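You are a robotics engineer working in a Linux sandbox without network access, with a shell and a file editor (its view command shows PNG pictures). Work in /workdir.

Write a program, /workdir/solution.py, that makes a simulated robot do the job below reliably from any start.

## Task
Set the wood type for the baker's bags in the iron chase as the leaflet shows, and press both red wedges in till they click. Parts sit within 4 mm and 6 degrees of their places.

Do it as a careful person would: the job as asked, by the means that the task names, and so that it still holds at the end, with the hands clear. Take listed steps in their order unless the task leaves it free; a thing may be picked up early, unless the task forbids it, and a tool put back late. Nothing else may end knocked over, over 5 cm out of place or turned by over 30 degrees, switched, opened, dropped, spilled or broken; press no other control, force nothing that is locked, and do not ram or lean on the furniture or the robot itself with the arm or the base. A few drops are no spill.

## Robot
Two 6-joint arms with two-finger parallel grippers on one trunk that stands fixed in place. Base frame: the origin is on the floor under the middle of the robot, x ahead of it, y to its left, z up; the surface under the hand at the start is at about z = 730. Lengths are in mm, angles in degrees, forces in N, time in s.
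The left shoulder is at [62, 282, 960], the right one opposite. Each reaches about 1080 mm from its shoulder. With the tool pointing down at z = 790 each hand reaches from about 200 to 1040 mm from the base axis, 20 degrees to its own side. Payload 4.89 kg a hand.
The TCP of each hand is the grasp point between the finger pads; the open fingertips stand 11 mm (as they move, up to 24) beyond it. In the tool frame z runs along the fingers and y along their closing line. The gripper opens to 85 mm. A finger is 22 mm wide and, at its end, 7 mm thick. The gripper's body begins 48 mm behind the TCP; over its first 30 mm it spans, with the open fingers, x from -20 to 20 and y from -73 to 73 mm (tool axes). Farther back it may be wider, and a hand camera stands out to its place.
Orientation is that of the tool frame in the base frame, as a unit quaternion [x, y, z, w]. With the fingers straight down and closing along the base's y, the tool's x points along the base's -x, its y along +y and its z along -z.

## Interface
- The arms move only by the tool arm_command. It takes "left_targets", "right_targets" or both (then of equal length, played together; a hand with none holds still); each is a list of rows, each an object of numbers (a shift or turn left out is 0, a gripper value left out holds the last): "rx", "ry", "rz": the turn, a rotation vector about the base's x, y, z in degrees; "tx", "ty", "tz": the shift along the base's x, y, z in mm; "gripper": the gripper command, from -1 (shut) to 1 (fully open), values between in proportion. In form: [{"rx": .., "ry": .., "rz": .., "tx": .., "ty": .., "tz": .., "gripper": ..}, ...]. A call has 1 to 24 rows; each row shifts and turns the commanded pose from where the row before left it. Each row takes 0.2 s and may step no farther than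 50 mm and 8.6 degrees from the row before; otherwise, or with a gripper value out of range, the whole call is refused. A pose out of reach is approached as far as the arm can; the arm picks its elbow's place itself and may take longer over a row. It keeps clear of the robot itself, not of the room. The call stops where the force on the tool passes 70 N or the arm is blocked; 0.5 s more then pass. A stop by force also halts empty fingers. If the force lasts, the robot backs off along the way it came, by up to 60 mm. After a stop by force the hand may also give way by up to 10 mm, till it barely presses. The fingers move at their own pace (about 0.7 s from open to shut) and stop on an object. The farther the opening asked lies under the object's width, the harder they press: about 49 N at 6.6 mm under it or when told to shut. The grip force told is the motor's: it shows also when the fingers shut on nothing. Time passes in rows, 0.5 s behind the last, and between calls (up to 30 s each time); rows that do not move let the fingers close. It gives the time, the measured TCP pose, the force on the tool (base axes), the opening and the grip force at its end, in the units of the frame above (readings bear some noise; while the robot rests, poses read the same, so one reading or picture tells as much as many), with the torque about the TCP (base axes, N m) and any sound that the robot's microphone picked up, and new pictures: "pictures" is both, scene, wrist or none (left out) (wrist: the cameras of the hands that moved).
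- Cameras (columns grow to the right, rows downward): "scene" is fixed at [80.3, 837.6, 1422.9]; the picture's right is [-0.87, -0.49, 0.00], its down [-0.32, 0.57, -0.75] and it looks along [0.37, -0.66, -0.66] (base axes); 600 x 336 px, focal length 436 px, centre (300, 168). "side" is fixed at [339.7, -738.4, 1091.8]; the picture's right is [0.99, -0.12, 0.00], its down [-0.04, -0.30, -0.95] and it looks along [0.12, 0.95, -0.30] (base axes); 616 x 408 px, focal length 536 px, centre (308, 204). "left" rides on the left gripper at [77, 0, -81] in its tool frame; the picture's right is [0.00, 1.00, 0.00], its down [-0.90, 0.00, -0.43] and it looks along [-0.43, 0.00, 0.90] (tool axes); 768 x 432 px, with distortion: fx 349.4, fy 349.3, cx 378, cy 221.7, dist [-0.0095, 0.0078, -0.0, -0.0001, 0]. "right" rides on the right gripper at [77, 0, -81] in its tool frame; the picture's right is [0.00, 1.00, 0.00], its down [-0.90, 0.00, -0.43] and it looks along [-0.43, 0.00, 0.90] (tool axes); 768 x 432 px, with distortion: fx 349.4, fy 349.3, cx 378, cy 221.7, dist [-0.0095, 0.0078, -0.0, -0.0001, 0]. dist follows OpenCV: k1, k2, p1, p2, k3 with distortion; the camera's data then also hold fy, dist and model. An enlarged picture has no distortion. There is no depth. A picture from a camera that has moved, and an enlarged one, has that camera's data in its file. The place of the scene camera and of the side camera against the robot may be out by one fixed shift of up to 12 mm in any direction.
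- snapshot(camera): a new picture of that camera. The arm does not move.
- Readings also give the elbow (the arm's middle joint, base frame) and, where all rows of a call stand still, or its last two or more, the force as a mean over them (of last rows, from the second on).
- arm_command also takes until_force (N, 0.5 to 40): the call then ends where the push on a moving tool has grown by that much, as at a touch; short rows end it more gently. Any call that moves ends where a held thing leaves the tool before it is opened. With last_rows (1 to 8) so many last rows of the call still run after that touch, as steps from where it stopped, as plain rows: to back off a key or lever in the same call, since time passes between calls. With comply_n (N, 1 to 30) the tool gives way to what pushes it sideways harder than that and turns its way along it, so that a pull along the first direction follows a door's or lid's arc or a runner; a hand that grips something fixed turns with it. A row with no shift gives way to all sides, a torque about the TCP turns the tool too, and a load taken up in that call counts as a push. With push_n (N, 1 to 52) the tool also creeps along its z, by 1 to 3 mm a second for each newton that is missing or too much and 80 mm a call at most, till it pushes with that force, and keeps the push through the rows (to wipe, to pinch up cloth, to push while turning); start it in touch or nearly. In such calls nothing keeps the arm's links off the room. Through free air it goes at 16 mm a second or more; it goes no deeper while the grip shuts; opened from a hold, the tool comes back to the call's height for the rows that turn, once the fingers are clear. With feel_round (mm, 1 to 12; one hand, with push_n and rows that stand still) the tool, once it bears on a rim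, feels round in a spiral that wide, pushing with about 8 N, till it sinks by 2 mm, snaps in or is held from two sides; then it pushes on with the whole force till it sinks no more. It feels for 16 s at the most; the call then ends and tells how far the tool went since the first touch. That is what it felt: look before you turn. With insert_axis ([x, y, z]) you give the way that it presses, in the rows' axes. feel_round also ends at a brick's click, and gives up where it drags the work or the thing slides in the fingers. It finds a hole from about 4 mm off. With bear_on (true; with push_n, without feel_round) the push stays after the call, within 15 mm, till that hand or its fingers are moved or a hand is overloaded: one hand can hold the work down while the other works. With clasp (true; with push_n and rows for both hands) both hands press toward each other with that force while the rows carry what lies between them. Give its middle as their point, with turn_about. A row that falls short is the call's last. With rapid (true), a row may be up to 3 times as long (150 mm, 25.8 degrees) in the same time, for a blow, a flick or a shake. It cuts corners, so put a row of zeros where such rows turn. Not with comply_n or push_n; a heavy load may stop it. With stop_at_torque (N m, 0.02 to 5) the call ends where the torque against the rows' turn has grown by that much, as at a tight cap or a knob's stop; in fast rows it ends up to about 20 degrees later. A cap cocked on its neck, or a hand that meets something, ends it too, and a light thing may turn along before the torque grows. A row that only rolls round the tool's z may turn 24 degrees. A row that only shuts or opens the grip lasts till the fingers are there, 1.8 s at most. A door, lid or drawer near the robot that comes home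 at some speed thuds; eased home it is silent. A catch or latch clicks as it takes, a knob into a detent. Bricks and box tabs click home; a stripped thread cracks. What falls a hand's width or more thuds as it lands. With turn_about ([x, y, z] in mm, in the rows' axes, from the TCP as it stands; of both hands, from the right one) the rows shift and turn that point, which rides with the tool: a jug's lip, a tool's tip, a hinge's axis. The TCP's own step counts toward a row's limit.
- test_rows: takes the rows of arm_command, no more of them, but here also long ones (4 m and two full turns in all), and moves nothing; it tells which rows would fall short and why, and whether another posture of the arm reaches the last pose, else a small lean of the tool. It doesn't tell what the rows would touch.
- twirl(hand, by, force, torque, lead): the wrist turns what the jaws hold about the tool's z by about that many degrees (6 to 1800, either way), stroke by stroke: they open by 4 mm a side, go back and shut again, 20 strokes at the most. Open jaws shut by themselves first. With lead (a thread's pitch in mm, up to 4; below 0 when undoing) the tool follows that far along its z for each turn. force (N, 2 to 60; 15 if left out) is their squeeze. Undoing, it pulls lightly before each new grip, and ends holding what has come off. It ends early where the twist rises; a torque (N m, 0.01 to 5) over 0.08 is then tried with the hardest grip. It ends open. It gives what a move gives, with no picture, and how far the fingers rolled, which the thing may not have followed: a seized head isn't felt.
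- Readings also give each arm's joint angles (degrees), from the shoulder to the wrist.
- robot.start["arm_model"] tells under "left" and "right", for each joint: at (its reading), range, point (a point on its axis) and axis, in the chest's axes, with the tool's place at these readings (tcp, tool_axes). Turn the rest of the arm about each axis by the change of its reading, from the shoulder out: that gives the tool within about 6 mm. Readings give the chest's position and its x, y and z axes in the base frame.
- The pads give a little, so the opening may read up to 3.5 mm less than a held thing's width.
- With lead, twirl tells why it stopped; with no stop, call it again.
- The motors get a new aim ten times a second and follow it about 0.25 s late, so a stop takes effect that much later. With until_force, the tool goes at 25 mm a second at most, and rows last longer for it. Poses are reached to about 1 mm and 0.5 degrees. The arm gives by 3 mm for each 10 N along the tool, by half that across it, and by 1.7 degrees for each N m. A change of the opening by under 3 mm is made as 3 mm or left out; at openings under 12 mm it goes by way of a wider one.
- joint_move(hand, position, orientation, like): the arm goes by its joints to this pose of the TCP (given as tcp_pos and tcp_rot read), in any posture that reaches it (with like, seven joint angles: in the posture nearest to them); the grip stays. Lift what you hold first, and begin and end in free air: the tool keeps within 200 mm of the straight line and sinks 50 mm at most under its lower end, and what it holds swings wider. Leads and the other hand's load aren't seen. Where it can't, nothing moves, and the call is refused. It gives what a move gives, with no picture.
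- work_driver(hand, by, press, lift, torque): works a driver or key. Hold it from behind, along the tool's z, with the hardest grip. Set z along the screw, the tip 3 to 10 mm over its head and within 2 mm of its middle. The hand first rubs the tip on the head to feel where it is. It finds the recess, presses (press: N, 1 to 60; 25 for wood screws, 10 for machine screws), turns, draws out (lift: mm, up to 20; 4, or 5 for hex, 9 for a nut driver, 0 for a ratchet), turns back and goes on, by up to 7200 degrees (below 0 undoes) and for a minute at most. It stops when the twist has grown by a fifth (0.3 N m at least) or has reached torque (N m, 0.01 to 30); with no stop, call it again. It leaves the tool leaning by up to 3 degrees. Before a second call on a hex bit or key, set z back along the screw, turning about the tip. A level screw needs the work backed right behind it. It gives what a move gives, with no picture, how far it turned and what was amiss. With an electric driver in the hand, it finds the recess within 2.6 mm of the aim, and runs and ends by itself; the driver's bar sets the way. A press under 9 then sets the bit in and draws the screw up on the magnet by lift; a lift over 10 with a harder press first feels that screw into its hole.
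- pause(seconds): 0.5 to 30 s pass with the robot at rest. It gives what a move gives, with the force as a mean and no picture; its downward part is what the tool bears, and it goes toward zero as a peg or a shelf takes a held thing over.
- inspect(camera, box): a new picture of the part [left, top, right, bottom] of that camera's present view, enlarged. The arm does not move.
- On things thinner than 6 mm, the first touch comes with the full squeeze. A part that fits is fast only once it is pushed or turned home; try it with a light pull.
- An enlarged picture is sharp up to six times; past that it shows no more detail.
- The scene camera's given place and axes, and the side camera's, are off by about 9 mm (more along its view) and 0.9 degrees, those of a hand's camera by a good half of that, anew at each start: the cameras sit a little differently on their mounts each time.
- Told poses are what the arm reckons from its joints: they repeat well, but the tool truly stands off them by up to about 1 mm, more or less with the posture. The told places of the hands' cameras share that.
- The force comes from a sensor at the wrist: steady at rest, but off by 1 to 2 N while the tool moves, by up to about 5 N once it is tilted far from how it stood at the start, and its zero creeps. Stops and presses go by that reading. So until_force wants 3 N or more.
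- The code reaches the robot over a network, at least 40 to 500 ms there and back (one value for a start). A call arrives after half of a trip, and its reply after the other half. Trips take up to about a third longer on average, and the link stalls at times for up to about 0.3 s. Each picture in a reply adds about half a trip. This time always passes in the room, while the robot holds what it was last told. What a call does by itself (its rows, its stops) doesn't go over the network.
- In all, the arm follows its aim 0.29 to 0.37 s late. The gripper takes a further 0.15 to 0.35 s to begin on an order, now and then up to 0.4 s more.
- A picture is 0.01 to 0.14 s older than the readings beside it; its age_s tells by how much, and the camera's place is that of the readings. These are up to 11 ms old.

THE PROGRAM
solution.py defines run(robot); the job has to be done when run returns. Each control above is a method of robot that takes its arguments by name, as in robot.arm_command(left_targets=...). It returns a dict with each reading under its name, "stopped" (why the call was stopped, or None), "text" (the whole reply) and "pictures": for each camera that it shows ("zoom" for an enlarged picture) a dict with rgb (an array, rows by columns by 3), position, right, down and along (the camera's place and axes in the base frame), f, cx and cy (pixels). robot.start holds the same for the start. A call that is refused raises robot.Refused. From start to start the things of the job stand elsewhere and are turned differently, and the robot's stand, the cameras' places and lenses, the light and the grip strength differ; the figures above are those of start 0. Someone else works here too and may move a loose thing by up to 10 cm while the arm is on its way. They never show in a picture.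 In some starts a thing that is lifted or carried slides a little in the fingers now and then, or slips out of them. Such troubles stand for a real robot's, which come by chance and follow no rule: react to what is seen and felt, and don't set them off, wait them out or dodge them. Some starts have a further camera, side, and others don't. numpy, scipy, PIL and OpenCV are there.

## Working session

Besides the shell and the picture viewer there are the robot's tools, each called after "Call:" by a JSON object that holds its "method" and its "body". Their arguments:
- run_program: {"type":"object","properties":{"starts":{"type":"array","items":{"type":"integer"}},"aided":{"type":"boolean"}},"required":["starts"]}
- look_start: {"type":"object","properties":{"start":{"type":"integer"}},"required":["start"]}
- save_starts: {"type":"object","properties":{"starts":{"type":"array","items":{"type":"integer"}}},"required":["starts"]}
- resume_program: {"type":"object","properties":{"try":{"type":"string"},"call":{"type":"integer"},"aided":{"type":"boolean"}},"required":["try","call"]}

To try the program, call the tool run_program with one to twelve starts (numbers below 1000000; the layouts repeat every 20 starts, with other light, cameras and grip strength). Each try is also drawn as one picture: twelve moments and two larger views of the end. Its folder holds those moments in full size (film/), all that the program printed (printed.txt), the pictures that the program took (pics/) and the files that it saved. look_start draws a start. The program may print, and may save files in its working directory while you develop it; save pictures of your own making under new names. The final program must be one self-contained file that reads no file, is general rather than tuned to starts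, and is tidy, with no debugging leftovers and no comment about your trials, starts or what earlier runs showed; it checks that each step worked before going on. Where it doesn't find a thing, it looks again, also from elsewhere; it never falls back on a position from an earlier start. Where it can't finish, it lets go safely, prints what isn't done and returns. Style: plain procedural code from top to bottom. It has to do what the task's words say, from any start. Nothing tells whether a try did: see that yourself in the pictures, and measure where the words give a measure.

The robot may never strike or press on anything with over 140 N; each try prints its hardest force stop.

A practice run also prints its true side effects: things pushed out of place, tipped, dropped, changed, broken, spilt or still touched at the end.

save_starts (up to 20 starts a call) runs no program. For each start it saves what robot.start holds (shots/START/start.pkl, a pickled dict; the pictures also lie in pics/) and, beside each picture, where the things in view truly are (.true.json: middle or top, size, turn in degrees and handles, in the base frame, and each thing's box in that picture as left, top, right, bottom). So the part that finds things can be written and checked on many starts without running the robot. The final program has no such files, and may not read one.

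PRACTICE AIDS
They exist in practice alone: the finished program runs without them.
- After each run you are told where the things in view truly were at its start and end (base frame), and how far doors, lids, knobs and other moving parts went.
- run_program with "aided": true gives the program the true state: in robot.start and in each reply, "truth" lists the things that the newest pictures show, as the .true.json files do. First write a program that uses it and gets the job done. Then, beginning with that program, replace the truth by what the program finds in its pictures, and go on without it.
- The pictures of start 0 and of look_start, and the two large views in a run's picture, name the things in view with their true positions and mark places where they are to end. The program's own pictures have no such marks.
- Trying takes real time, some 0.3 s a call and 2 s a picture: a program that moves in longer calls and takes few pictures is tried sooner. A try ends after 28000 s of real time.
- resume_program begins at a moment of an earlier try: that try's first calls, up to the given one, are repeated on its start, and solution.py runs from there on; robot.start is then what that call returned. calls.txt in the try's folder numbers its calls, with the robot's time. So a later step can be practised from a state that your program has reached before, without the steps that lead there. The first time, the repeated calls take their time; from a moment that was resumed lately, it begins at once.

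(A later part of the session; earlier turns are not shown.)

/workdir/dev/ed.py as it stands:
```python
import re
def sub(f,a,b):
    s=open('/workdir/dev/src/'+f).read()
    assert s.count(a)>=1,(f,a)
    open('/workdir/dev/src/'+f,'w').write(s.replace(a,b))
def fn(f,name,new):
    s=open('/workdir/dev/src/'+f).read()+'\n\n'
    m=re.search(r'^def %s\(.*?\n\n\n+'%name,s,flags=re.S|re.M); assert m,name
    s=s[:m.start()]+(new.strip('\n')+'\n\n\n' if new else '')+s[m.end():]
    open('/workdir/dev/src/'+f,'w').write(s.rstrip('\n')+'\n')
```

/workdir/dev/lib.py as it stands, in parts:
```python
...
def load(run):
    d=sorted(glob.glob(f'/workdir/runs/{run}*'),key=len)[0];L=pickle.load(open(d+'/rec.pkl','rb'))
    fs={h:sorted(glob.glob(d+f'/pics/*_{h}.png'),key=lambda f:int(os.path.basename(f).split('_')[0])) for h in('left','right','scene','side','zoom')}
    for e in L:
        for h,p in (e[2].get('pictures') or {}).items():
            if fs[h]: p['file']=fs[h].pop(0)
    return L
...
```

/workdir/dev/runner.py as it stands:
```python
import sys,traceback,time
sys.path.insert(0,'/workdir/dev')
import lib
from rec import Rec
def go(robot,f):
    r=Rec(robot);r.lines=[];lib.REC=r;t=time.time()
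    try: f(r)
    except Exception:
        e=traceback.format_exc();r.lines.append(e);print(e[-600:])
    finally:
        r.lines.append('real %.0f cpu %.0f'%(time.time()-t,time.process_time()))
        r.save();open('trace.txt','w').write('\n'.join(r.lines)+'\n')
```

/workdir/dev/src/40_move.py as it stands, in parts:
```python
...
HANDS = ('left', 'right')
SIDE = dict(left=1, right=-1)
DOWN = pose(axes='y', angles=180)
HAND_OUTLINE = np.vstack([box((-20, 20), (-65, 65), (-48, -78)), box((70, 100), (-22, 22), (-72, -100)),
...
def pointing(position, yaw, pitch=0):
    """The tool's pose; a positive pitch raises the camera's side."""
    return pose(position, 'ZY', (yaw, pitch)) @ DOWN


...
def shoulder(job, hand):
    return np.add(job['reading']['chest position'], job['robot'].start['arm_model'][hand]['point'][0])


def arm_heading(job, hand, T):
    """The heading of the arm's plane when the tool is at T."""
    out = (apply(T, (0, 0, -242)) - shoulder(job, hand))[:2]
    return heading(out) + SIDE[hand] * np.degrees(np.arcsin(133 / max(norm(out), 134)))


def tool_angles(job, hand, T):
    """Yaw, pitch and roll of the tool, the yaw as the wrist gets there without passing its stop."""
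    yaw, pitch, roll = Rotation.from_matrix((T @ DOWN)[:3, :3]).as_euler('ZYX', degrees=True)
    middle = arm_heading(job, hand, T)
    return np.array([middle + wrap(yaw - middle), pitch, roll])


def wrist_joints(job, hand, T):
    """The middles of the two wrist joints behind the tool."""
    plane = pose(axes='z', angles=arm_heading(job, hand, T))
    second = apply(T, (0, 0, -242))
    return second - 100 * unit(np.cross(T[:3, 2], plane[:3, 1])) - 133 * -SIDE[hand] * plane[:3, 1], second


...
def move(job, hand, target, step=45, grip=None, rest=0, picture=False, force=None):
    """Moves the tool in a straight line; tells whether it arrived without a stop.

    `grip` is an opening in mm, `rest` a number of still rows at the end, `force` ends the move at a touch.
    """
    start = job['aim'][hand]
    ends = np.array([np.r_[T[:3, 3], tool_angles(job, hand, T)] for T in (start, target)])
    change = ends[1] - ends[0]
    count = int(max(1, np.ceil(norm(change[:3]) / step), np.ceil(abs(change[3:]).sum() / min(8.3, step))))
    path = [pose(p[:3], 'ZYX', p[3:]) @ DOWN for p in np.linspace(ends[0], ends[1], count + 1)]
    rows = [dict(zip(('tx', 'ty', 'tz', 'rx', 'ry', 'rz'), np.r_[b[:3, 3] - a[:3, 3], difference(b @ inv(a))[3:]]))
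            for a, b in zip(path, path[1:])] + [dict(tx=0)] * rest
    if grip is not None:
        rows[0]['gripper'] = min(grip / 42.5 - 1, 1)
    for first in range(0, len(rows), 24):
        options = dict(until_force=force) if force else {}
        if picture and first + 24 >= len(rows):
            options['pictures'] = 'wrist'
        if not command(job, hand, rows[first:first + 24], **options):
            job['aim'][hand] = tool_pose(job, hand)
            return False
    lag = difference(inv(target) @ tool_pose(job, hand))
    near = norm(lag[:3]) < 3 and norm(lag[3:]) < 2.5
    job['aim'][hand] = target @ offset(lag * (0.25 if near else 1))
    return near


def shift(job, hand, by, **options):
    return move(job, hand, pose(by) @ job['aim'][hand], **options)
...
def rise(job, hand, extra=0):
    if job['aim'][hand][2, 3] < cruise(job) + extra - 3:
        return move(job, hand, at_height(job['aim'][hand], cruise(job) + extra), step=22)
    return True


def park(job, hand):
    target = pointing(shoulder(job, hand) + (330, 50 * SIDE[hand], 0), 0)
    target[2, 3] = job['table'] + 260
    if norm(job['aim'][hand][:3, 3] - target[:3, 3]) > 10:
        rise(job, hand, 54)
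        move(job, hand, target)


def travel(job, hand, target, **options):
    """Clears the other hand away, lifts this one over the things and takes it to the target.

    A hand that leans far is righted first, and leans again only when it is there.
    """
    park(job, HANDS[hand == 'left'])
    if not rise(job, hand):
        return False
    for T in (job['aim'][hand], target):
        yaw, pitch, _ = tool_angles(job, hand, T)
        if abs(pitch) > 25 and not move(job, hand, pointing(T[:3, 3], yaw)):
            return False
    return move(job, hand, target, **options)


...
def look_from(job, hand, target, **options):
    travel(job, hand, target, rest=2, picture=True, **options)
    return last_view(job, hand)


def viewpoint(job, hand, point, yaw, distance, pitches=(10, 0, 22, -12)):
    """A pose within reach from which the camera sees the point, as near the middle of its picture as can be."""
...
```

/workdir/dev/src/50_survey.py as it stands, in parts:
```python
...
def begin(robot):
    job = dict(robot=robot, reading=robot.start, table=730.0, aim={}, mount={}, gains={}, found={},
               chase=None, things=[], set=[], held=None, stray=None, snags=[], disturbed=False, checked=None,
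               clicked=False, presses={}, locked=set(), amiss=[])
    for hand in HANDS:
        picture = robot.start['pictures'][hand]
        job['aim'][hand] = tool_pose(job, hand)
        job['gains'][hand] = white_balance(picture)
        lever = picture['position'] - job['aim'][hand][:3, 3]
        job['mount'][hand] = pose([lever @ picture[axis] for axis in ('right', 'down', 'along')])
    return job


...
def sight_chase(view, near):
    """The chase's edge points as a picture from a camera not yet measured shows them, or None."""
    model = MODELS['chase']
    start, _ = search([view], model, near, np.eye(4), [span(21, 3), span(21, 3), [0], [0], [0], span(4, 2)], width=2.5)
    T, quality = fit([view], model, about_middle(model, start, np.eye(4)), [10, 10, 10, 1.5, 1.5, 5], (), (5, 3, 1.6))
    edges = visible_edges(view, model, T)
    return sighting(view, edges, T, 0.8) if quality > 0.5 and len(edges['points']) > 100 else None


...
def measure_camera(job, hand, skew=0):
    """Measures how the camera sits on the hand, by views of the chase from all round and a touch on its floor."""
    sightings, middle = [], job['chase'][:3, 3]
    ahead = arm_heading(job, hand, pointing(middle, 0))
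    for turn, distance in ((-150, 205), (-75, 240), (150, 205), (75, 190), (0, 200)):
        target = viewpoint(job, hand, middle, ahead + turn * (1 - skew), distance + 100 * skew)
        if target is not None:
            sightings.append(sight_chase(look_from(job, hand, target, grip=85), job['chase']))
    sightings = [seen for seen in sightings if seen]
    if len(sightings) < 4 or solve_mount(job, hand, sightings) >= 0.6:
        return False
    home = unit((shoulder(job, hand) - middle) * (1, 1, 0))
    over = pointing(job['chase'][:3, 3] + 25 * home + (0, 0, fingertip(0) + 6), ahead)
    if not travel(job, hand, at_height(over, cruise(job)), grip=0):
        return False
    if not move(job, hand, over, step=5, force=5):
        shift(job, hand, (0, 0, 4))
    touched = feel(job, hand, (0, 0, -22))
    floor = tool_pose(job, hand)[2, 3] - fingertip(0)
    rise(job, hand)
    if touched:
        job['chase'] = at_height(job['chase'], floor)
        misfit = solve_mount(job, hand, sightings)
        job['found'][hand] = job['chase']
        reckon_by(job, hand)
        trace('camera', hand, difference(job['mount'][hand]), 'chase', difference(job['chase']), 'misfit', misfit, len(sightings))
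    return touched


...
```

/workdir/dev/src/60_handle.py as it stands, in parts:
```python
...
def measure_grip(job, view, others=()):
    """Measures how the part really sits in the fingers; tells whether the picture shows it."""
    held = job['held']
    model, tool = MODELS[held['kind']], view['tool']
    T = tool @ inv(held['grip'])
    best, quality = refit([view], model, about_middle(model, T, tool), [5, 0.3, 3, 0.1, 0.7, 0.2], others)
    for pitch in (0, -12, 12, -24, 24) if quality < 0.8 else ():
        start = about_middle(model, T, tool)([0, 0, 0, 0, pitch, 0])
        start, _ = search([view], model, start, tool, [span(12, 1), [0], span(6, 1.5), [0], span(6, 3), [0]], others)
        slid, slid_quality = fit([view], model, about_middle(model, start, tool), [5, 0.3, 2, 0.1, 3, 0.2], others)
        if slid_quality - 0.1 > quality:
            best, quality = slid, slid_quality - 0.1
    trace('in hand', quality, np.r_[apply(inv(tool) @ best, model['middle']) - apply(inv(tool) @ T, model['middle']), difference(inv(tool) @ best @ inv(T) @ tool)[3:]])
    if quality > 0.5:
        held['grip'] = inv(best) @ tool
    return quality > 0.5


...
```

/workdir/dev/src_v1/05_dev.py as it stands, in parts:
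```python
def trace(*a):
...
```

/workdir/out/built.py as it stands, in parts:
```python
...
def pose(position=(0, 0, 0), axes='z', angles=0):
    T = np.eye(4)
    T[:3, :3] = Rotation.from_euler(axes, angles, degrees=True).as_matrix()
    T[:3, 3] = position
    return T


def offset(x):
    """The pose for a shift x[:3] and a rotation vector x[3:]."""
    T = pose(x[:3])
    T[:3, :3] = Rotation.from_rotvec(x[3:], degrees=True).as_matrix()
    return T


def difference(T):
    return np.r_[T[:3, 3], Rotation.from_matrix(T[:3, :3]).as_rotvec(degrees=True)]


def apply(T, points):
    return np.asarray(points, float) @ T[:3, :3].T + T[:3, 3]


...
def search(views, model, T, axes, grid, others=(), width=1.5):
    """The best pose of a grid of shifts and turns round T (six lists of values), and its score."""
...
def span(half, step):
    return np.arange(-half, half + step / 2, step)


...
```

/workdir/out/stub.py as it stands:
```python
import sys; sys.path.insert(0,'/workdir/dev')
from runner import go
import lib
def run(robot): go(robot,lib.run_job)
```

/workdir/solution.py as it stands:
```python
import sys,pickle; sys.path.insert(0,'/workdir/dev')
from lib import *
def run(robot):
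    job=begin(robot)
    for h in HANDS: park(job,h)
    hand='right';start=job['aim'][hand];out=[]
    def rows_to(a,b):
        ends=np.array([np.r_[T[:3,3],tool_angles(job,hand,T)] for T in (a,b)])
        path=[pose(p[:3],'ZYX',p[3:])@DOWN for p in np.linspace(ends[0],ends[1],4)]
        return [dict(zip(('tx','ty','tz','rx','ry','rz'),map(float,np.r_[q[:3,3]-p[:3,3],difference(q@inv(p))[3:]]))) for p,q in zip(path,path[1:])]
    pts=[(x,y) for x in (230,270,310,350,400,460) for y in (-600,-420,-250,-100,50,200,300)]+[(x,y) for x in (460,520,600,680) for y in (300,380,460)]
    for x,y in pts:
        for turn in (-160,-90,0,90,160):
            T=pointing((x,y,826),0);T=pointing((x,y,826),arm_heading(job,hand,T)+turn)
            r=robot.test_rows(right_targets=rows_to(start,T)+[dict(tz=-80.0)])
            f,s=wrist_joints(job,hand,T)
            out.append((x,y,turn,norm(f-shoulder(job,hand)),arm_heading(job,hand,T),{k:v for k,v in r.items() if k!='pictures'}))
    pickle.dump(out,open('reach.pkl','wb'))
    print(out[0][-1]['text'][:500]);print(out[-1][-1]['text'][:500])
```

```bash
cd /workdir; cp out/stub.py solution.py; cat > out/t8.py <<'EOF'
import pickle,re,itertools
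o=pickle.load(open('runs/015_start0/reach.pkl','rb'))
print(o[0][-1].keys(), o[7][-1]['text'][:200])
def code(t):
    if 'fall short' not in t: return '.'
    m=re.search(r'\(row (\d): ([^;]*);',t);w=m.group(2)
    return {'body':'B','other':'O','itself':'S'}.get(next((k for k in('body','other','itself') if k in w),''),'J' if 'joint' in w else '?')+m.group(1)
for (x,y),g in itertools.groupby(o,lambda e:e[:2]):
    g=list(g);print(x,y,'%4.0f %4.0f'%g[0][3:5],' '.join('%-2s'%code(e[-1]['text']) for e in g))
print(set(re.sub(r'[\d.]+','#',e[-1]['text'])[:110] for e in o))
EOF
python out/t8.py
```

```text
dict_keys(['stopped', 'text', 'right hand would fall short']) right hand would fall short: row 3, 4 (row 3: the arm would meet the robot's body; short by 79.0 mm and 18.0 degrees; no clear posture reaches the last pose from here; it does with the tool turned by 
230 -600  153  -79 B4 B4 B4 B4 B4
230 -420  108  -51 B3 B3 B3 B3 B3
230 -250  147   11 B3 B3 B3 B3 B3
230 -100  260   40 B4 .  .  .  . 
230 50  397   55 B4 .  B4 .  . 
230 200  540   63 B4 O3 B4 .  . 
230 300  637   66 O3 O3 O3 O3 O3
270 -600  179  -69 B4 B4 B4 B4 B4
270 -420  125  -39 B3 B3 B3 B3 B3
270 -250  173    9 B4 B4 B4 B4 B4
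270 -100  280   36 .  .  .  .  . 
270 50  412   51 .  .  .  .  . 
270 200  552   60 .  O3 .  .  . 
270 300  647   64 O3 O3 O3 O3 . 
310 -600  208  -61 .  .  .  .  . 
310 -420  155  -32 B4 B4 B4 B4 B4
310 -250  203    8 .  .  .  .  . 
310 -100  304   33 .  .  .  .  . 
310 50  429   48 .  .  .  .  . 
310 200  565   57 .  .  .  .  . 
310 300  659   61 .  .  .  .  . 
350 -600  240  -55 .  .  .  .  . 
350 -420  191  -27 .  .  .  .  . 
350 -250  235    7 .  .  .  .  . 
350 -100  329   30 .  .  .  .  . 
350 50  449   44 .  .  .  .  . 
350 200  581   54 .  .  .  .  . 
350 300  673   58 .  .  .  .  . 
400 -600  283  -48 .  .  .  .  . 
400 -420  239  -23 .  .  .  .  . 
400 -250  278    6 .  .  .  .  . 
400 -100  364   27 .  .  .  .  . 
400 50  477   41 .  .  .  .  . 
400 200  604   50 .  .  .  .  . 
400 300  693   55 .  .  .  .  . 
460 -600  336  -42 .  .  .  .  . 
460 -420  298  -19 .  .  .  .  . 
460 -250  332    5 .  .  .  .  . 
460 -100  409   24 .  .  .  .  . 
460 50  514   37 .  .  .  .  . 
460 200  635   47 .  .  .  .  . 
460 300  721   52 .  .  .  .  .  .  .  .  .  . 
460 380  792   55 .  .  .  .  . 
460 460  864   58 J3 J3 J3 J3 J3
520 300  752   48 .  .  .  .  . 
520 380  820   52 .  .  .  .  . 
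520 460  891   55 J3 J3 J3 J3 J3
600 300  797   45 .  .  .  .  . 
600 380  863   48 J3 J3 J3 J3 J3
600 460  930   51 J3 J3 J3 J3 J3
680 300  848   41 J3 J3 J3 J3 J3
680 380  910   45 J3 J3 J3 J3 J3
680 460  974   48 J3 J3 J3 J3 J3
{'right hand would fall short: row # (row #: the arm would meet the other arm; short by # mm and # degrees; anot', 'right hand would fall short: row #, # (row #: the arm would meet the other arm; short by # mm and # degrees; a', 'right hand would fall short: row #, # (row #: joint # at its end (# is at the shoulder); short by # mm and # d', "right hand would fall short: row # (row #: the arm would meet the robot's body; short by # mm and # degrees; n", "right hand would fall short: row #, # (row #: the arm would meet the robot's body; short by # mm and # degrees", 'right hand would fall short: row #, # (row #: the arm would meet the other arm; short by # mm and # degrees; n', "right hand would fall short: row # (row #: the arm would meet the robot's body; short by # mm and # degrees; a", 'every row is in reach'}
```

```bash
cd /workdir; cat > out/e1.py <<'EOF'
import sys; sys.path.insert(0,'dev')
from ed import *
fn('40_move.py','reaches','''
def parking(job, hand):
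    return pointing((*shoulder(job, hand)[:2] + (330, 50 * SIDE[hand]), job['table'] + 260), 0)


def reaches(job, hand, T):
    """Whether the arm gets to T, clear of the trunk, of the other hand and of poses that it has fallen short of."""
    first, second = wrist_joints(job, hand, T)
    return (205 < norm(first - shoulder(job, hand)) < 803 and norm((second - shoulder(job, hand))[:2]) > 220
            and abs(tool_angles(job, hand, T)[0] - arm_heading(job, hand, T)) < 166
            and norm(T[:2, 3] - parking(job, OTHER[hand])[:2, 3]) > 230
            and not any(norm(T[:3, 3] - far[:3, 3]) < 60 and T[:3, 0] @ far[:3, 0] > 0.8 for far in job['far'][hand]))
''')
sub('40_move.py',"SIDE = dict(left=1, right=-1)\n","SIDE, OTHER = dict(left=1, right=-1), dict(left='right', right='left')\n")
fn('40_move.py','park','''
def park(job, hand):
    if norm(job['aim'][hand][:3, 3] - parking(job, hand)[:3, 3]) > 10:
        rise(job, hand, 54)
        move(job, hand, parking(job, hand))
''')
sub('40_move.py',"park(job, HANDS[hand == 'left'])","park(job, OTHER[hand])")
sub('40_move.py',"""    job['aim'][hand] = target @ offset(lag * (0.25 if near else 1))
""","""    job['aim'][hand] = target @ offset(lag * (0.25 if near else 1))
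    if not near and 'out of reach' in job['reading']['text']:
        job['far'][hand].append(target)
        trace('FAR', hand, difference(target), lag)
""")
sub('50_survey.py',"""               chase=None, things=[], set=[], held=None, stray=None, snags=[], disturbed=False, checked=None,
               clicked=False, presses={}, locked=set(), amiss=[])""","""               far=dict(left=[], right=[]), chase=None, things=[], set=[], held=None, stray=None, snags=[],
               disturbed=False, checked=None, clicked=False, presses={}, locked=set(), amiss=[])""")
sub('50_survey.py',"""    start, _ = search([view], model, near, np.eye(4), [span(21, 3), span(21, 3), [0], [0], [0], span(4, 2)], width=2.5)
""","""    grid = [span(21, 3), span(21, 3), span(16, 4), [0], [0], span(4, 2)]
    start, _ = search([view], model, near, np.eye(4), grid, width=2.5)
""")
sub('50_survey.py',"if quality > 0.5 and len(edges['points']) > 100","if quality > 0.58 and len(edges['points']) > 100")
sub('50_survey.py','''    """Measures how the camera sits on the hand, by views of the chase from all round and a touch on its floor."""
    sightings, middle = [], job['chase'][:3, 3]
    ahead = arm_heading(job, hand, pointing(middle, 0))
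    for turn, distance in ((-150, 205), (-75, 240), (150, 205), (75, 190), (0, 200)):
        target = viewpoint(job, hand, middle, ahead + turn * (1 - skew), distance + 100 * skew)
        if target is not None:
            sightings.append(sight_chase(look_from(job, hand, target, grip=85), job['chase']))
    sightings = [seen for seen in sightings if seen]
    if len(sightings) < 4 or''','''    """Measures how the camera sits on the hand, by views of the chase from all round and a touch on its floor.

    Views that pass the chase to either side tell a turn of the camera from a turn of the chase.
    """
    sightings, middle = [], job['chase'][:3, 3]
    ahead = arm_heading(job, hand, pointing(middle, 0))
    for turn, distance, aside in ((-150, 205, 0), (-75, 240, 60), (0, 205, 85), (150, 205, 0), (75, 195, -60),
                                  (0, 205, -85)):
        yaw = ahead + turn * (1 - skew)
        target = viewpoint(job, hand, apply(pose(middle, 'z', yaw), (0, aside, 0)), yaw, distance + 100 * skew)
        if target is not None:
            sightings.append(sight_chase(look_from(job, hand, target, grip=85), job['chase']))
    sightings = [seen for seen in sightings if seen]
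    if len(sightings) < 5 or''')
sub('60_handle.py',"[5, 0.3, 3, 0.1, 0.7, 0.2], others)","[5, 0.5, 3, 0.1, 0.7, 0.5], others)")
EOF
python out/e1.py; cat dev/src/30_find.py
```

```text
# ---------------------------------------------------------------- finding things

def letter_template(letter):
    """The block's face at one pixel a millimetre, rows along its y: wood is 1 and ink 0."""
    width, fine = int(WIDTHS[letter]), 8
    face = np.ones((BLOCK_DEPTH * fine, width * fine), np.float32)
    for stroke in glyph(letter):
        cv2.fillConvexPoly(face, np.int32((stroke + (width / 2, BLOCK_DEPTH / 2)) * fine), 0)
    return cv2.GaussianBlur(cv2.resize(face, (width, BLOCK_DEPTH), interpolation=cv2.INTER_AREA), (0, 0), 0.7)


TEMPLATES = {letter: letter_template(letter) for letter in WIDTHS}


def plan(view, T, xs, ys):
    """The shades on the xy plane of a frame (rows along y), and where the picture shows that plane."""
    x, y = np.meshgrid(xs, ys)
    points = apply(inv(view['pose']) @ T, np.stack([x, y, 0 * x], -1))
    uv = to_pixels(view, points)
    open_to_view = np.ones(view['rgb'].shape[:2], np.uint8)
    model, tool = view['fingers']
    for corners in model['solids']:
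        cv2.fillConvexPoly(open_to_view, cv2.convexHull(np.int32(project(view, apply(tool, corners)))), 0)
    return sample(view['shades'], uv), inside(view, uv) & (points[..., 2] > 30) & (sample(open_to_view, uv) > 0)


def is_table(shade):
    return hues(shade) == 0


def disc(radius):
    return cv2.getStructuringElement(cv2.MORPH_ELLIPSE, (2 * radius + 1, 2 * radius + 1))


def read_letter(view, xy, floor, reach=14):
    """Readings (likeness, letter, pose) of a block that lies face up near xy, the likeliest first."""
    best = {}
    for yaw in range(0, 360, 9):
        T = pose((*xy, floor + BLOCK_HEIGHT - 1), 'z', yaw)
        xs, ys = span(reach + 15, 1), span(reach + 21, 1)
        shade, _ = plan(view, T, xs, ys)
        warmth = np.ascontiguousarray(shade.sum(-1))
        for letter, template in TEMPLATES.items():
            _, likeness, _, (i, j) = cv2.minMaxLoc(cv2.matchTemplate(warmth, template, cv2.TM_CCOEFF_NORMED))
            if likeness > best.get(letter, [0])[0]:
                middle = (xs[i] + (template.shape[1] - 1) / 2, ys[j] + (BLOCK_DEPTH - 1) / 2, 1 - BLOCK_HEIGHT)
                best[letter] = (likeness, letter, T @ pose(middle))
    return sorted(best.values(), key=lambda reading: -reading[0])


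def letter_likeness(view, letter, T):
    """How well the picture agrees with that letter's face at that pose, from -1 to 1."""
    template = TEMPLATES[letter]
    xs, ys = (span((n - 1) / 2, 1) for n in template.shape[::-1])
    shade, shown = plan(view, T @ pose((0, 0, BLOCK_HEIGHT - 1)), xs, ys)
    if shown.mean() < 0.7:
        return 0.0
    return float(np.nan_to_num(np.corrcoef(shade.sum(-1)[shown], template[shown])[0, 1]))


def blobs(view, table):
    """The patches in the parts' colours that have table round them."""
    eye = view['pose'][:3, 3]
    xs = span(min(650, round(2 * (eye[2] - table - 12))), 1)
    shade, shown = plan(view, pose((*eye[:2], table + 12)), xs, xs)
    hue, found = np.where(shown, hues(shade), -1), []
    for family in HUES[2:]:
        mask = cv2.medianBlur(np.uint8(hue == HUES.index(family)), 3)
        mask = cv2.morphologyEx(cv2.morphologyEx(mask, cv2.MORPH_CLOSE, disc(4)), cv2.MORPH_OPEN, disc(3))
        count, labels, stats, _ = cv2.connectedComponentsWithStats(mask)
        for label in np.flatnonzero((200 < stats[:, 4]) & (stats[:, 4] < 7000)):
            left, top, width, height, _ = stats[label]
            window = np.s_[max(top - 16, 0):top + height + 16, max(left - 16, 0):left + width + 16]
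            patch = np.uint8(labels[window] == label)
            ring = hue[window][(cv2.dilate(patch, disc(15)) > cv2.dilate(patch, disc(5))) & shown[window]]
            middle, sides, angle = cv2.minAreaRect(np.argwhere(patch)[:, ::-1].astype(np.float32))
            if (ring == 0).sum() > 0.45 * len(ring) and (family != 'strip' or max(sides) > 70):
                found.append(dict(family=family, xy=eye[:2] + xs[0] + middle + (window[1].start, window[0].start),
                                  yaw=angle + 90 * (sides[1] > sides[0]), length=max(sides),
                                  whole=shown[window][cv2.dilate(patch, disc(3)) > 0].all()))
    return found


def identify(view, blob, table):
    """The things in a patch, each with its likeliest kind and pose and with the odds of other kinds."""
    family, xy, yaw, things = blob['family'], blob['xy'], blob['yaw'], []
    if family != 'block':
        T = pose((*xy, table), 'z', yaw) @ resting_poses(family)[int(family == 'wedge')]
        return [dict(blob, kind=family, pose=T, odds={family: 0})]
    readings = read_letter(view, xy, table, max(14, blob['length'] // 2 - 12))
    for best, letter, T in readings:
        if best > 0.72 and all(norm(T[:2, 3] - thing['xy']) > 23 for thing in things):
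            odds = {other: likeness - best for likeness, other, near in readings if norm(near[:2, 3] - T[:2, 3]) < 12}
            things.append(dict(blob, xy=T[:2, 3], kind=letter, pose=T, odds=odds))
    end = blob['length'] / 2 - 20
    for along in (-end, end) if blob['length'] > 72 else (0,):
        T = pose((*xy, table), 'z', yaw + 90) @ pose((0, along, 0))
        if all(norm(T[:2, 3] - thing['xy']) > 30 for thing in things):
            things.append(dict(blob, xy=T[:2, 3], kind='D', pose=T, odds=dict.fromkeys(WIDTHS, -0.1)))
    return things


def skin(kind, step):
    """Points spread evenly over the part, taken from its middle, with their normals and hues."""
    model, patches = MODELS[kind], []
    lines = [(np.arange(n) + 0.5) * size / n - size / 2 for size in model['size'] for n in [round(size / step)]]
    for axis, side in itertools.product(range(3), (-1, 1)):
        eye = model['middle'] + 1e5 * side * np.eye(3)[axis]
        rays = unit(model['middle'] + box(*lines[:axis], [0], *lines[axis + 1:]) - eye)
        depth, body, material, facing = cast([(model, np.eye(4))], eye, rays)
        met = (body == 0) & (side * facing[:, axis] > 0.7)
        patches.append((eye + rays[met] * depth[met, None] - model['middle'], facing[met], hues(SHADES[material[met], 0])))
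    return [np.concatenate(column) for column in zip(*patches)]


def evidence(view, bodies, floor):
    """For every second pixel: what a part of each hue would explain better than the bodies do, and their point."""
    seen, eye = hues(view['shades'][::2, ::2]), view['pose'][:3, 3]
    pixels = np.indices(seen.shape)[::-1].reshape(2, -1, 1).transpose(1, 2, 0) * 2
    flat = cv2.undistortPoints((pixels - view['centre']) / view['focal'], np.eye(3), view['dist'])[:, 0]
    rays = unit(np.insert(flat, 2, 1, axis=1)) @ view['pose'][:3, :3].T
    depth, body, material, _ = cast([view['fingers'], *bodies], eye, rays)
    depth = np.minimum(depth, (floor - eye[2]) / np.minimum(rays[:, 2], -0.05))
    explained = hues(SHADES[:, 0])[material] == seen.ravel()
    gains = ((seen.ravel() == np.arange(len(HUES))[:, None]) * 1.0 - explained) * (body != 0)
    gains = gains.reshape(-1, *seen.shape)
    gains[:, [0, -1]] = gains[:, :, [0, -1]] = 0
    return gains, (eye + rays * depth[:, None]).reshape(*seen.shape, 3)


def locate(views, kind, bodies, floor, centre, radius):
    """The pose of a part that has fallen any way up among the bodies, and the share of it that they don't explain.

    Poses are drawn at random, dropped onto the bodies, rated by the pictures' colours, and the best varied.
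    """
    model, random = MODELS[kind], np.random.default_rng(0)
    points, normals, hue = skin(kind, 2.5 if kind == 'wedge' else 4)
    tips = np.vstack([points, model['solids'][0] - model['middle']])
    maps = [(view, *evidence(view, bodies, floor)) for view in views]
    xs = span(radius + 90, 1.5)
    ground = cv2.erode(surface(bodies, np.stack(np.meshgrid(xs, xs), -1) + centre, floor), np.ones((3, 3)))

    def rate(xy, turns):
        backwards = turns.transpose(0, 2, 1)
        world, facing = tips @ backwards + np.insert(xy, 2, 0, axis=1)[:, None], normals @ backwards
        cells = np.clip(np.int32((world[..., :2] - centre - xs[0]) / 1.5 + 0.5), 0, len(xs) - 1)
        z = (ground[cells[..., 1], cells[..., 0]] - world[..., 2]).max(1)
        world, total = world[:, :len(points)] + z[:, None, None] * (0, 0, 1), 0
        for view, gains, behind in maps:
            u, v = np.clip(np.int32(project(view, world) / 2 + 0.5), 0, np.subtract(gains.shape[:0:-1], 1)).T
            shown = np.maximum((facing * unit(view['pose'][:3, 3] - world)).sum(2), 0)
            total += (shown * gains[hue, v.T, u.T] * (world[..., 2] > behind[v.T, u.T, 2] - 2)).mean(1)
        return 4 * total / len(maps) * (norm(xy - centre, axis=1) < radius), z

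    def spins(count, tilt, turn):
        spread = np.where(random.random((count, 1)) < 0.5, (0, 0, turn), (tilt, tilt, turn))
        return Rotation.from_rotvec(random.normal(size=(count, 3)) * spread, degrees=True).as_matrix()

    odd = np.vstack([behind[gains[hue[0]] > 0][:, :2] for _, gains, behind in maps])
    odd = np.vstack([odd[norm(odd - centre, axis=1) < radius], centre])
    rests = np.array([rest[:3, :3] for rest in resting_poses(kind)])
    flips, lean = Rotation.create_group('O' if len(rests) > 1 else 'C4', 'X').as_matrix(), 120 / model['size'].max()
    xy = random.choice(odd, 8000) + random.normal(0, 8, (8000, 2))
    turns = spins(8000, 7 * lean, 0) @ spins(8000, 0, 360) @ random.choice(rests, 8000)
    for spread in np.geomspace(6, 0.4, 14):
        shares, z = np.hstack([rate(xy[i:i + 500], turns[i:i + 500]) for i in range(0, len(xy), 500)])
        best = np.argsort(-shares)[:100]
        T, share = pose((*xy[best[0]], z[best[0]])), shares[best[0]]
        T[:3, :3] = turns[best[0]]
        varied = spins(1900, lean * spread, lean * spread) @ turns[best].repeat(19, 0)
        varied[::4] = varied[::4] @ random.choice(flips, 475)
        xy = np.vstack([xy[best], xy[best].repeat(19, 0) + random.normal(0, spread, (1900, 2))])
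        turns = np.vstack([turns[best], varied])
    return max(twins(kind, T @ pose(-model['middle'])), key=lambda twin: twin[2, 2]), share


def chase_guesses(view, table):
    """Middles and yaws of the patches that may be the chase: pale, of its size, and framed in dark."""
    eye, level = view['pose'][:3, 3], table + PLATE + WALL
    xs = span(min(700, round(2 * (eye[2] - level))), 2)
    shade, shown = plan(view, pose((*eye[:2], level)), xs, xs)
    green = shown & is_table(shade)
    if not green.any():
        return []
    nearby = [cv2.blur(np.float32(image), (151, 151)) for image in (shade[..., 0] * green, green)]
    pale = np.uint8(shown & ~green & (shade[..., 0] > nearby[0] / (nearby[1] + 1e-3) - 0.07))
    count, labels, stats, _ = cv2.connectedComponentsWithStats(cv2.morphologyEx(pale, cv2.MORPH_OPEN, disc(4)))
    guesses = []
    for label in range(1, count):
        points = np.argwhere(labels == label)[:, ::-1].astype(np.float32) if 2000 < stats[label, 4] < 5500 else None
        if points is not None:
            middle, sides, angle = cv2.minAreaRect(points)
            if 50 < min(sides) and max(sides) < 82:
                guesses.append((eye[:2] + xs[0] + 2 * np.array(middle), angle))
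    return guesses


def find_chase(views, table):
    """The chase's pose in the picture that shows it best, or None."""
    best, best_quality = None, 0.55
    for view in views:
        for xy, angle in chase_guesses(view, table):
            for quarter in range(4):
                start = pose((*xy, table + PLATE), 'z', angle + 90 * quarter) @ pose((0, 3, 0))
                start, _ = search([view], MODELS['chase'], start, np.eye(4),
                                  [span(15, 3), span(15, 3), [0], [0], [0], span(4, 2)], width=2.5)
                T, quality = fit([view], MODELS['chase'], about_middle(MODELS['chase'], start, np.eye(4)),
                                 [10, 10, 5, 0.3, 0.3, 5])
                quality *= min(1, len(visible_edges(view, MODELS['chase'], T)['points']) / 250)
                if quality > best_quality:
                    best, best_quality = pose((*T[:2, 3], table + PLATE), 'z', heading(T[:, 0])), quality
    return best
```

```bash
cd /workdir; awk -F'[][]' '($2>=400 && $2<=470)' runs/014_start8/trace.txt | cut -c1-220; echo; awk -F'[][]' '($2>=296 && $2<=325)' runs/014_start13/trace.txt | cut -c1-220
```

```text
[402] gripped 14.80 15.00 61.20 [-0.02 -0.27 -0.07  0.06 -0.1  -0.11]
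[405] in hand 0.95 [ 1.   -0.02 -1.62 -0.   -0.08  0.03]
[405] chase 0.92 [ 0.07 -0.17  0.05  0.    0.    0.01]
[405] set F?(-0.6 2.4 0.6) R(0.3 0.3 0.6) E(0.4 0.1 -0.1) S(0.2 0.1 -0.5) H(0.2 0.1 -0.1) s?(-0.6 2.0 -0.1) B?(-0.0 2.0 0.6) R?(-0.1 1.7 0.7) E(0.3 -0.4 0.1) A(0.3 0.3 0.5) D(-0.7 -0.9 1.5)
[407] lower [ -4.   -46.78] 17.25 -> [ -4.14 -46.85  17.54  -0.15  -0.16  -0.24] None
[408] slide (0, 1, 0) True [  1.04 -43.18  50.2 ] [1.5, -0.3, -0.4]
[411] slide (1, 0, 0) True [  7.58 -45.34  49.1 ] [1.5, -0.8, 0.3]
[412] strip at [ -0.76 -45.57  16.45   0.06   5.22  -0.17]
[420] pinpoint strip 0.96 [ -1.99 -46.3    2.4   -1.75  15.15 179.12] edges [0.88, 0.88] [-0.81  0.63 -3.16  0.13 -1.49 -0.15]
[420] error strip [-1.12 -3.95 -0.6  -9.8   0.36 -0.51]
[420] MISHAP the strip does not seem to sit in its place
[422] stray strip 125 0.94 [720.28  40.59 742.93  -2.2   -2.73  81.49] from [ 3.71 -0.95]
[425] pinpoint strip 0.97 [ -1.61 -46.04   1.57   1.08  11.59 179.34] edges [0.87, 0.86] [-0.37  1.1  -2.24  2.35  0.38 -0.35]
[425] error strip [-1.28 -3.92 -0.51 -9.74  0.29 -0.59]
[429] slide (0, 1, 0) False [ 25.04 -54.27  40.2 ] [-1.2, -0.2, 0.4]
[433] stray strip 125 0.94 [719.54  41.61 742.5    0.33   0.51  81.42] from [-0.24  1.05]
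[436] pinpoint strip 0.98 [ -2.02 -43.05   1.59  14.04  -0.06  -0.47] edges [0.84, 0.87] [  0.79  -4.55  -0.71 -23.06   0.28  -0.13]
[436] error strip [-1.26 -3.8  -0.2  -9.02  0.33 -0.56]
[440] slide (0, 1, 0) False [ 25.38 -55.34  40.6 ] [-0.3, 0.0, 0.8]
[444] stray strip 125 0.93 [719.93  41.32 742.23  -0.63  -0.47  81.5 ] from [ 0.22 -0.28]
[447] pinpoint strip 0.98 [ -0.47 -46.11   3.51   3.41  13.98 179.03] edges [0.88, 0.91] [ 0.8  -0.74 -3.54 -5.92  2.17 -0.24]
[447] error strip [-1.4  -2.42 -0.07 -3.02 -0.03 -0.57]
[451] chase 0.91 [ 0.1   0.15  0.02 -0.    0.    0.06]
[451] set F(-0.2 -0.0 0.1) R(0.2 0.0 -0.4) E(0.2 -0.2 -0.1) S(0.0 -0.1 -0.4) H(0.1 -0.1 -0.3) s(-0.0 0.3 -0.2) B(-0.2 -0.1 0.0) R(0.1 -0.1 0.1) E(-0.0 -0.3 -0.3) A(-0.1 -0.0 -0.1) D(-0.8 0.1 -0.1) s(0.3 -2.1 -0.8)
[452] examine wedge [(0.71, 0), (0.69, 0), (0.96, 0), (0.95, 0), (0.52, 1), (0.52, 1), (0.43, 0), (0.45, 0), (0.38, -1), (0.38, -1), (0.84, -1), (0.84, -1)] [668.09 213.48 737.16  72.84 -63.43 -63.43]
[454] take wedge left 0.98 [-0.25  0.01  0.69 -0.   -0.08  0.  ]
[457] gripped 29.90 30.00 61.90 [ 0.42 -0.69  0.22  0.24 -0.1   0.25]
[460] in hand 0.93 [-0.87  0.    0.78  0.    0.06 -0.03]
[463] down [-0.35  0.34  0.66 -0.24  0.22  0.01]
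[467] examine wedge [(0.96, 0), (0.63, 0), (0.96, 0), (0.67, 1), (0.67, 1), (0.63, 0), (0.33, -1), (0.33, -1), (0.35, 0), (0.39, 1), (0.39, 1), (0.31, -1)] [514.76  21.05 737.16  89.79   7.25   7.25]
[470] take wedge left 0.83 [-0.52  0.   -1.03  0.    1.55  0.  ]

[297] slide (0, 1, 0) True [ 1.58 -4.94 31.2 ] [0.3, 0.3, 0.2]
[303] pinpoint strip 0.86 [   1.64   12.76   -0.15   -0.      0.   -179.95] edges [0.91, 0.91] [ 0.1   2.82  0.24 13.53 -0.24 -0.03]
[303] error strip [  1.55  -3.56   0.09 -13.53   0.23   0.02]
[303] MISHAP the strip does not seem to sit in its place
[305] stray strip 125 0.81 [568.03  19.9  742.15  -0.     0.   -86.73] from [0.65 0.25]
[308] pinpoint strip 0.79 [ -0.14  12.21  -0.15  -0.    -0.   179.75] edges [0.82, 0.82] [-1.07  1.73  0.51 11.75  0.22  0.2 ]
[308] error strip [  0.92  -3.03   0.36 -11.75  -0.19  -0.05]
[312] slide (0, 1, 0) True [25.39 -5.42 30.7 ] [0.2, -0.1, 0.3]
[316] stray strip 125 0.81 [567.94  20.32 742.15   0.    -0.   -86.45] from [-0.09  0.42]
[319] pinpoint strip 0.81 [  -0.05   12.41   -0.02    0.16   -0.09 -179.77] edges [0.83, 0.82] [-1.    2.03  0.46 11.84  0.1  -0.27]
[319] error strip [  0.95  -3.12   0.45 -11.89  -0.22  -0.06]
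[323] slide (0, 1, 0) True [26.01 -5.06 32.  ] [0.5, -0.1, 0.5]
```

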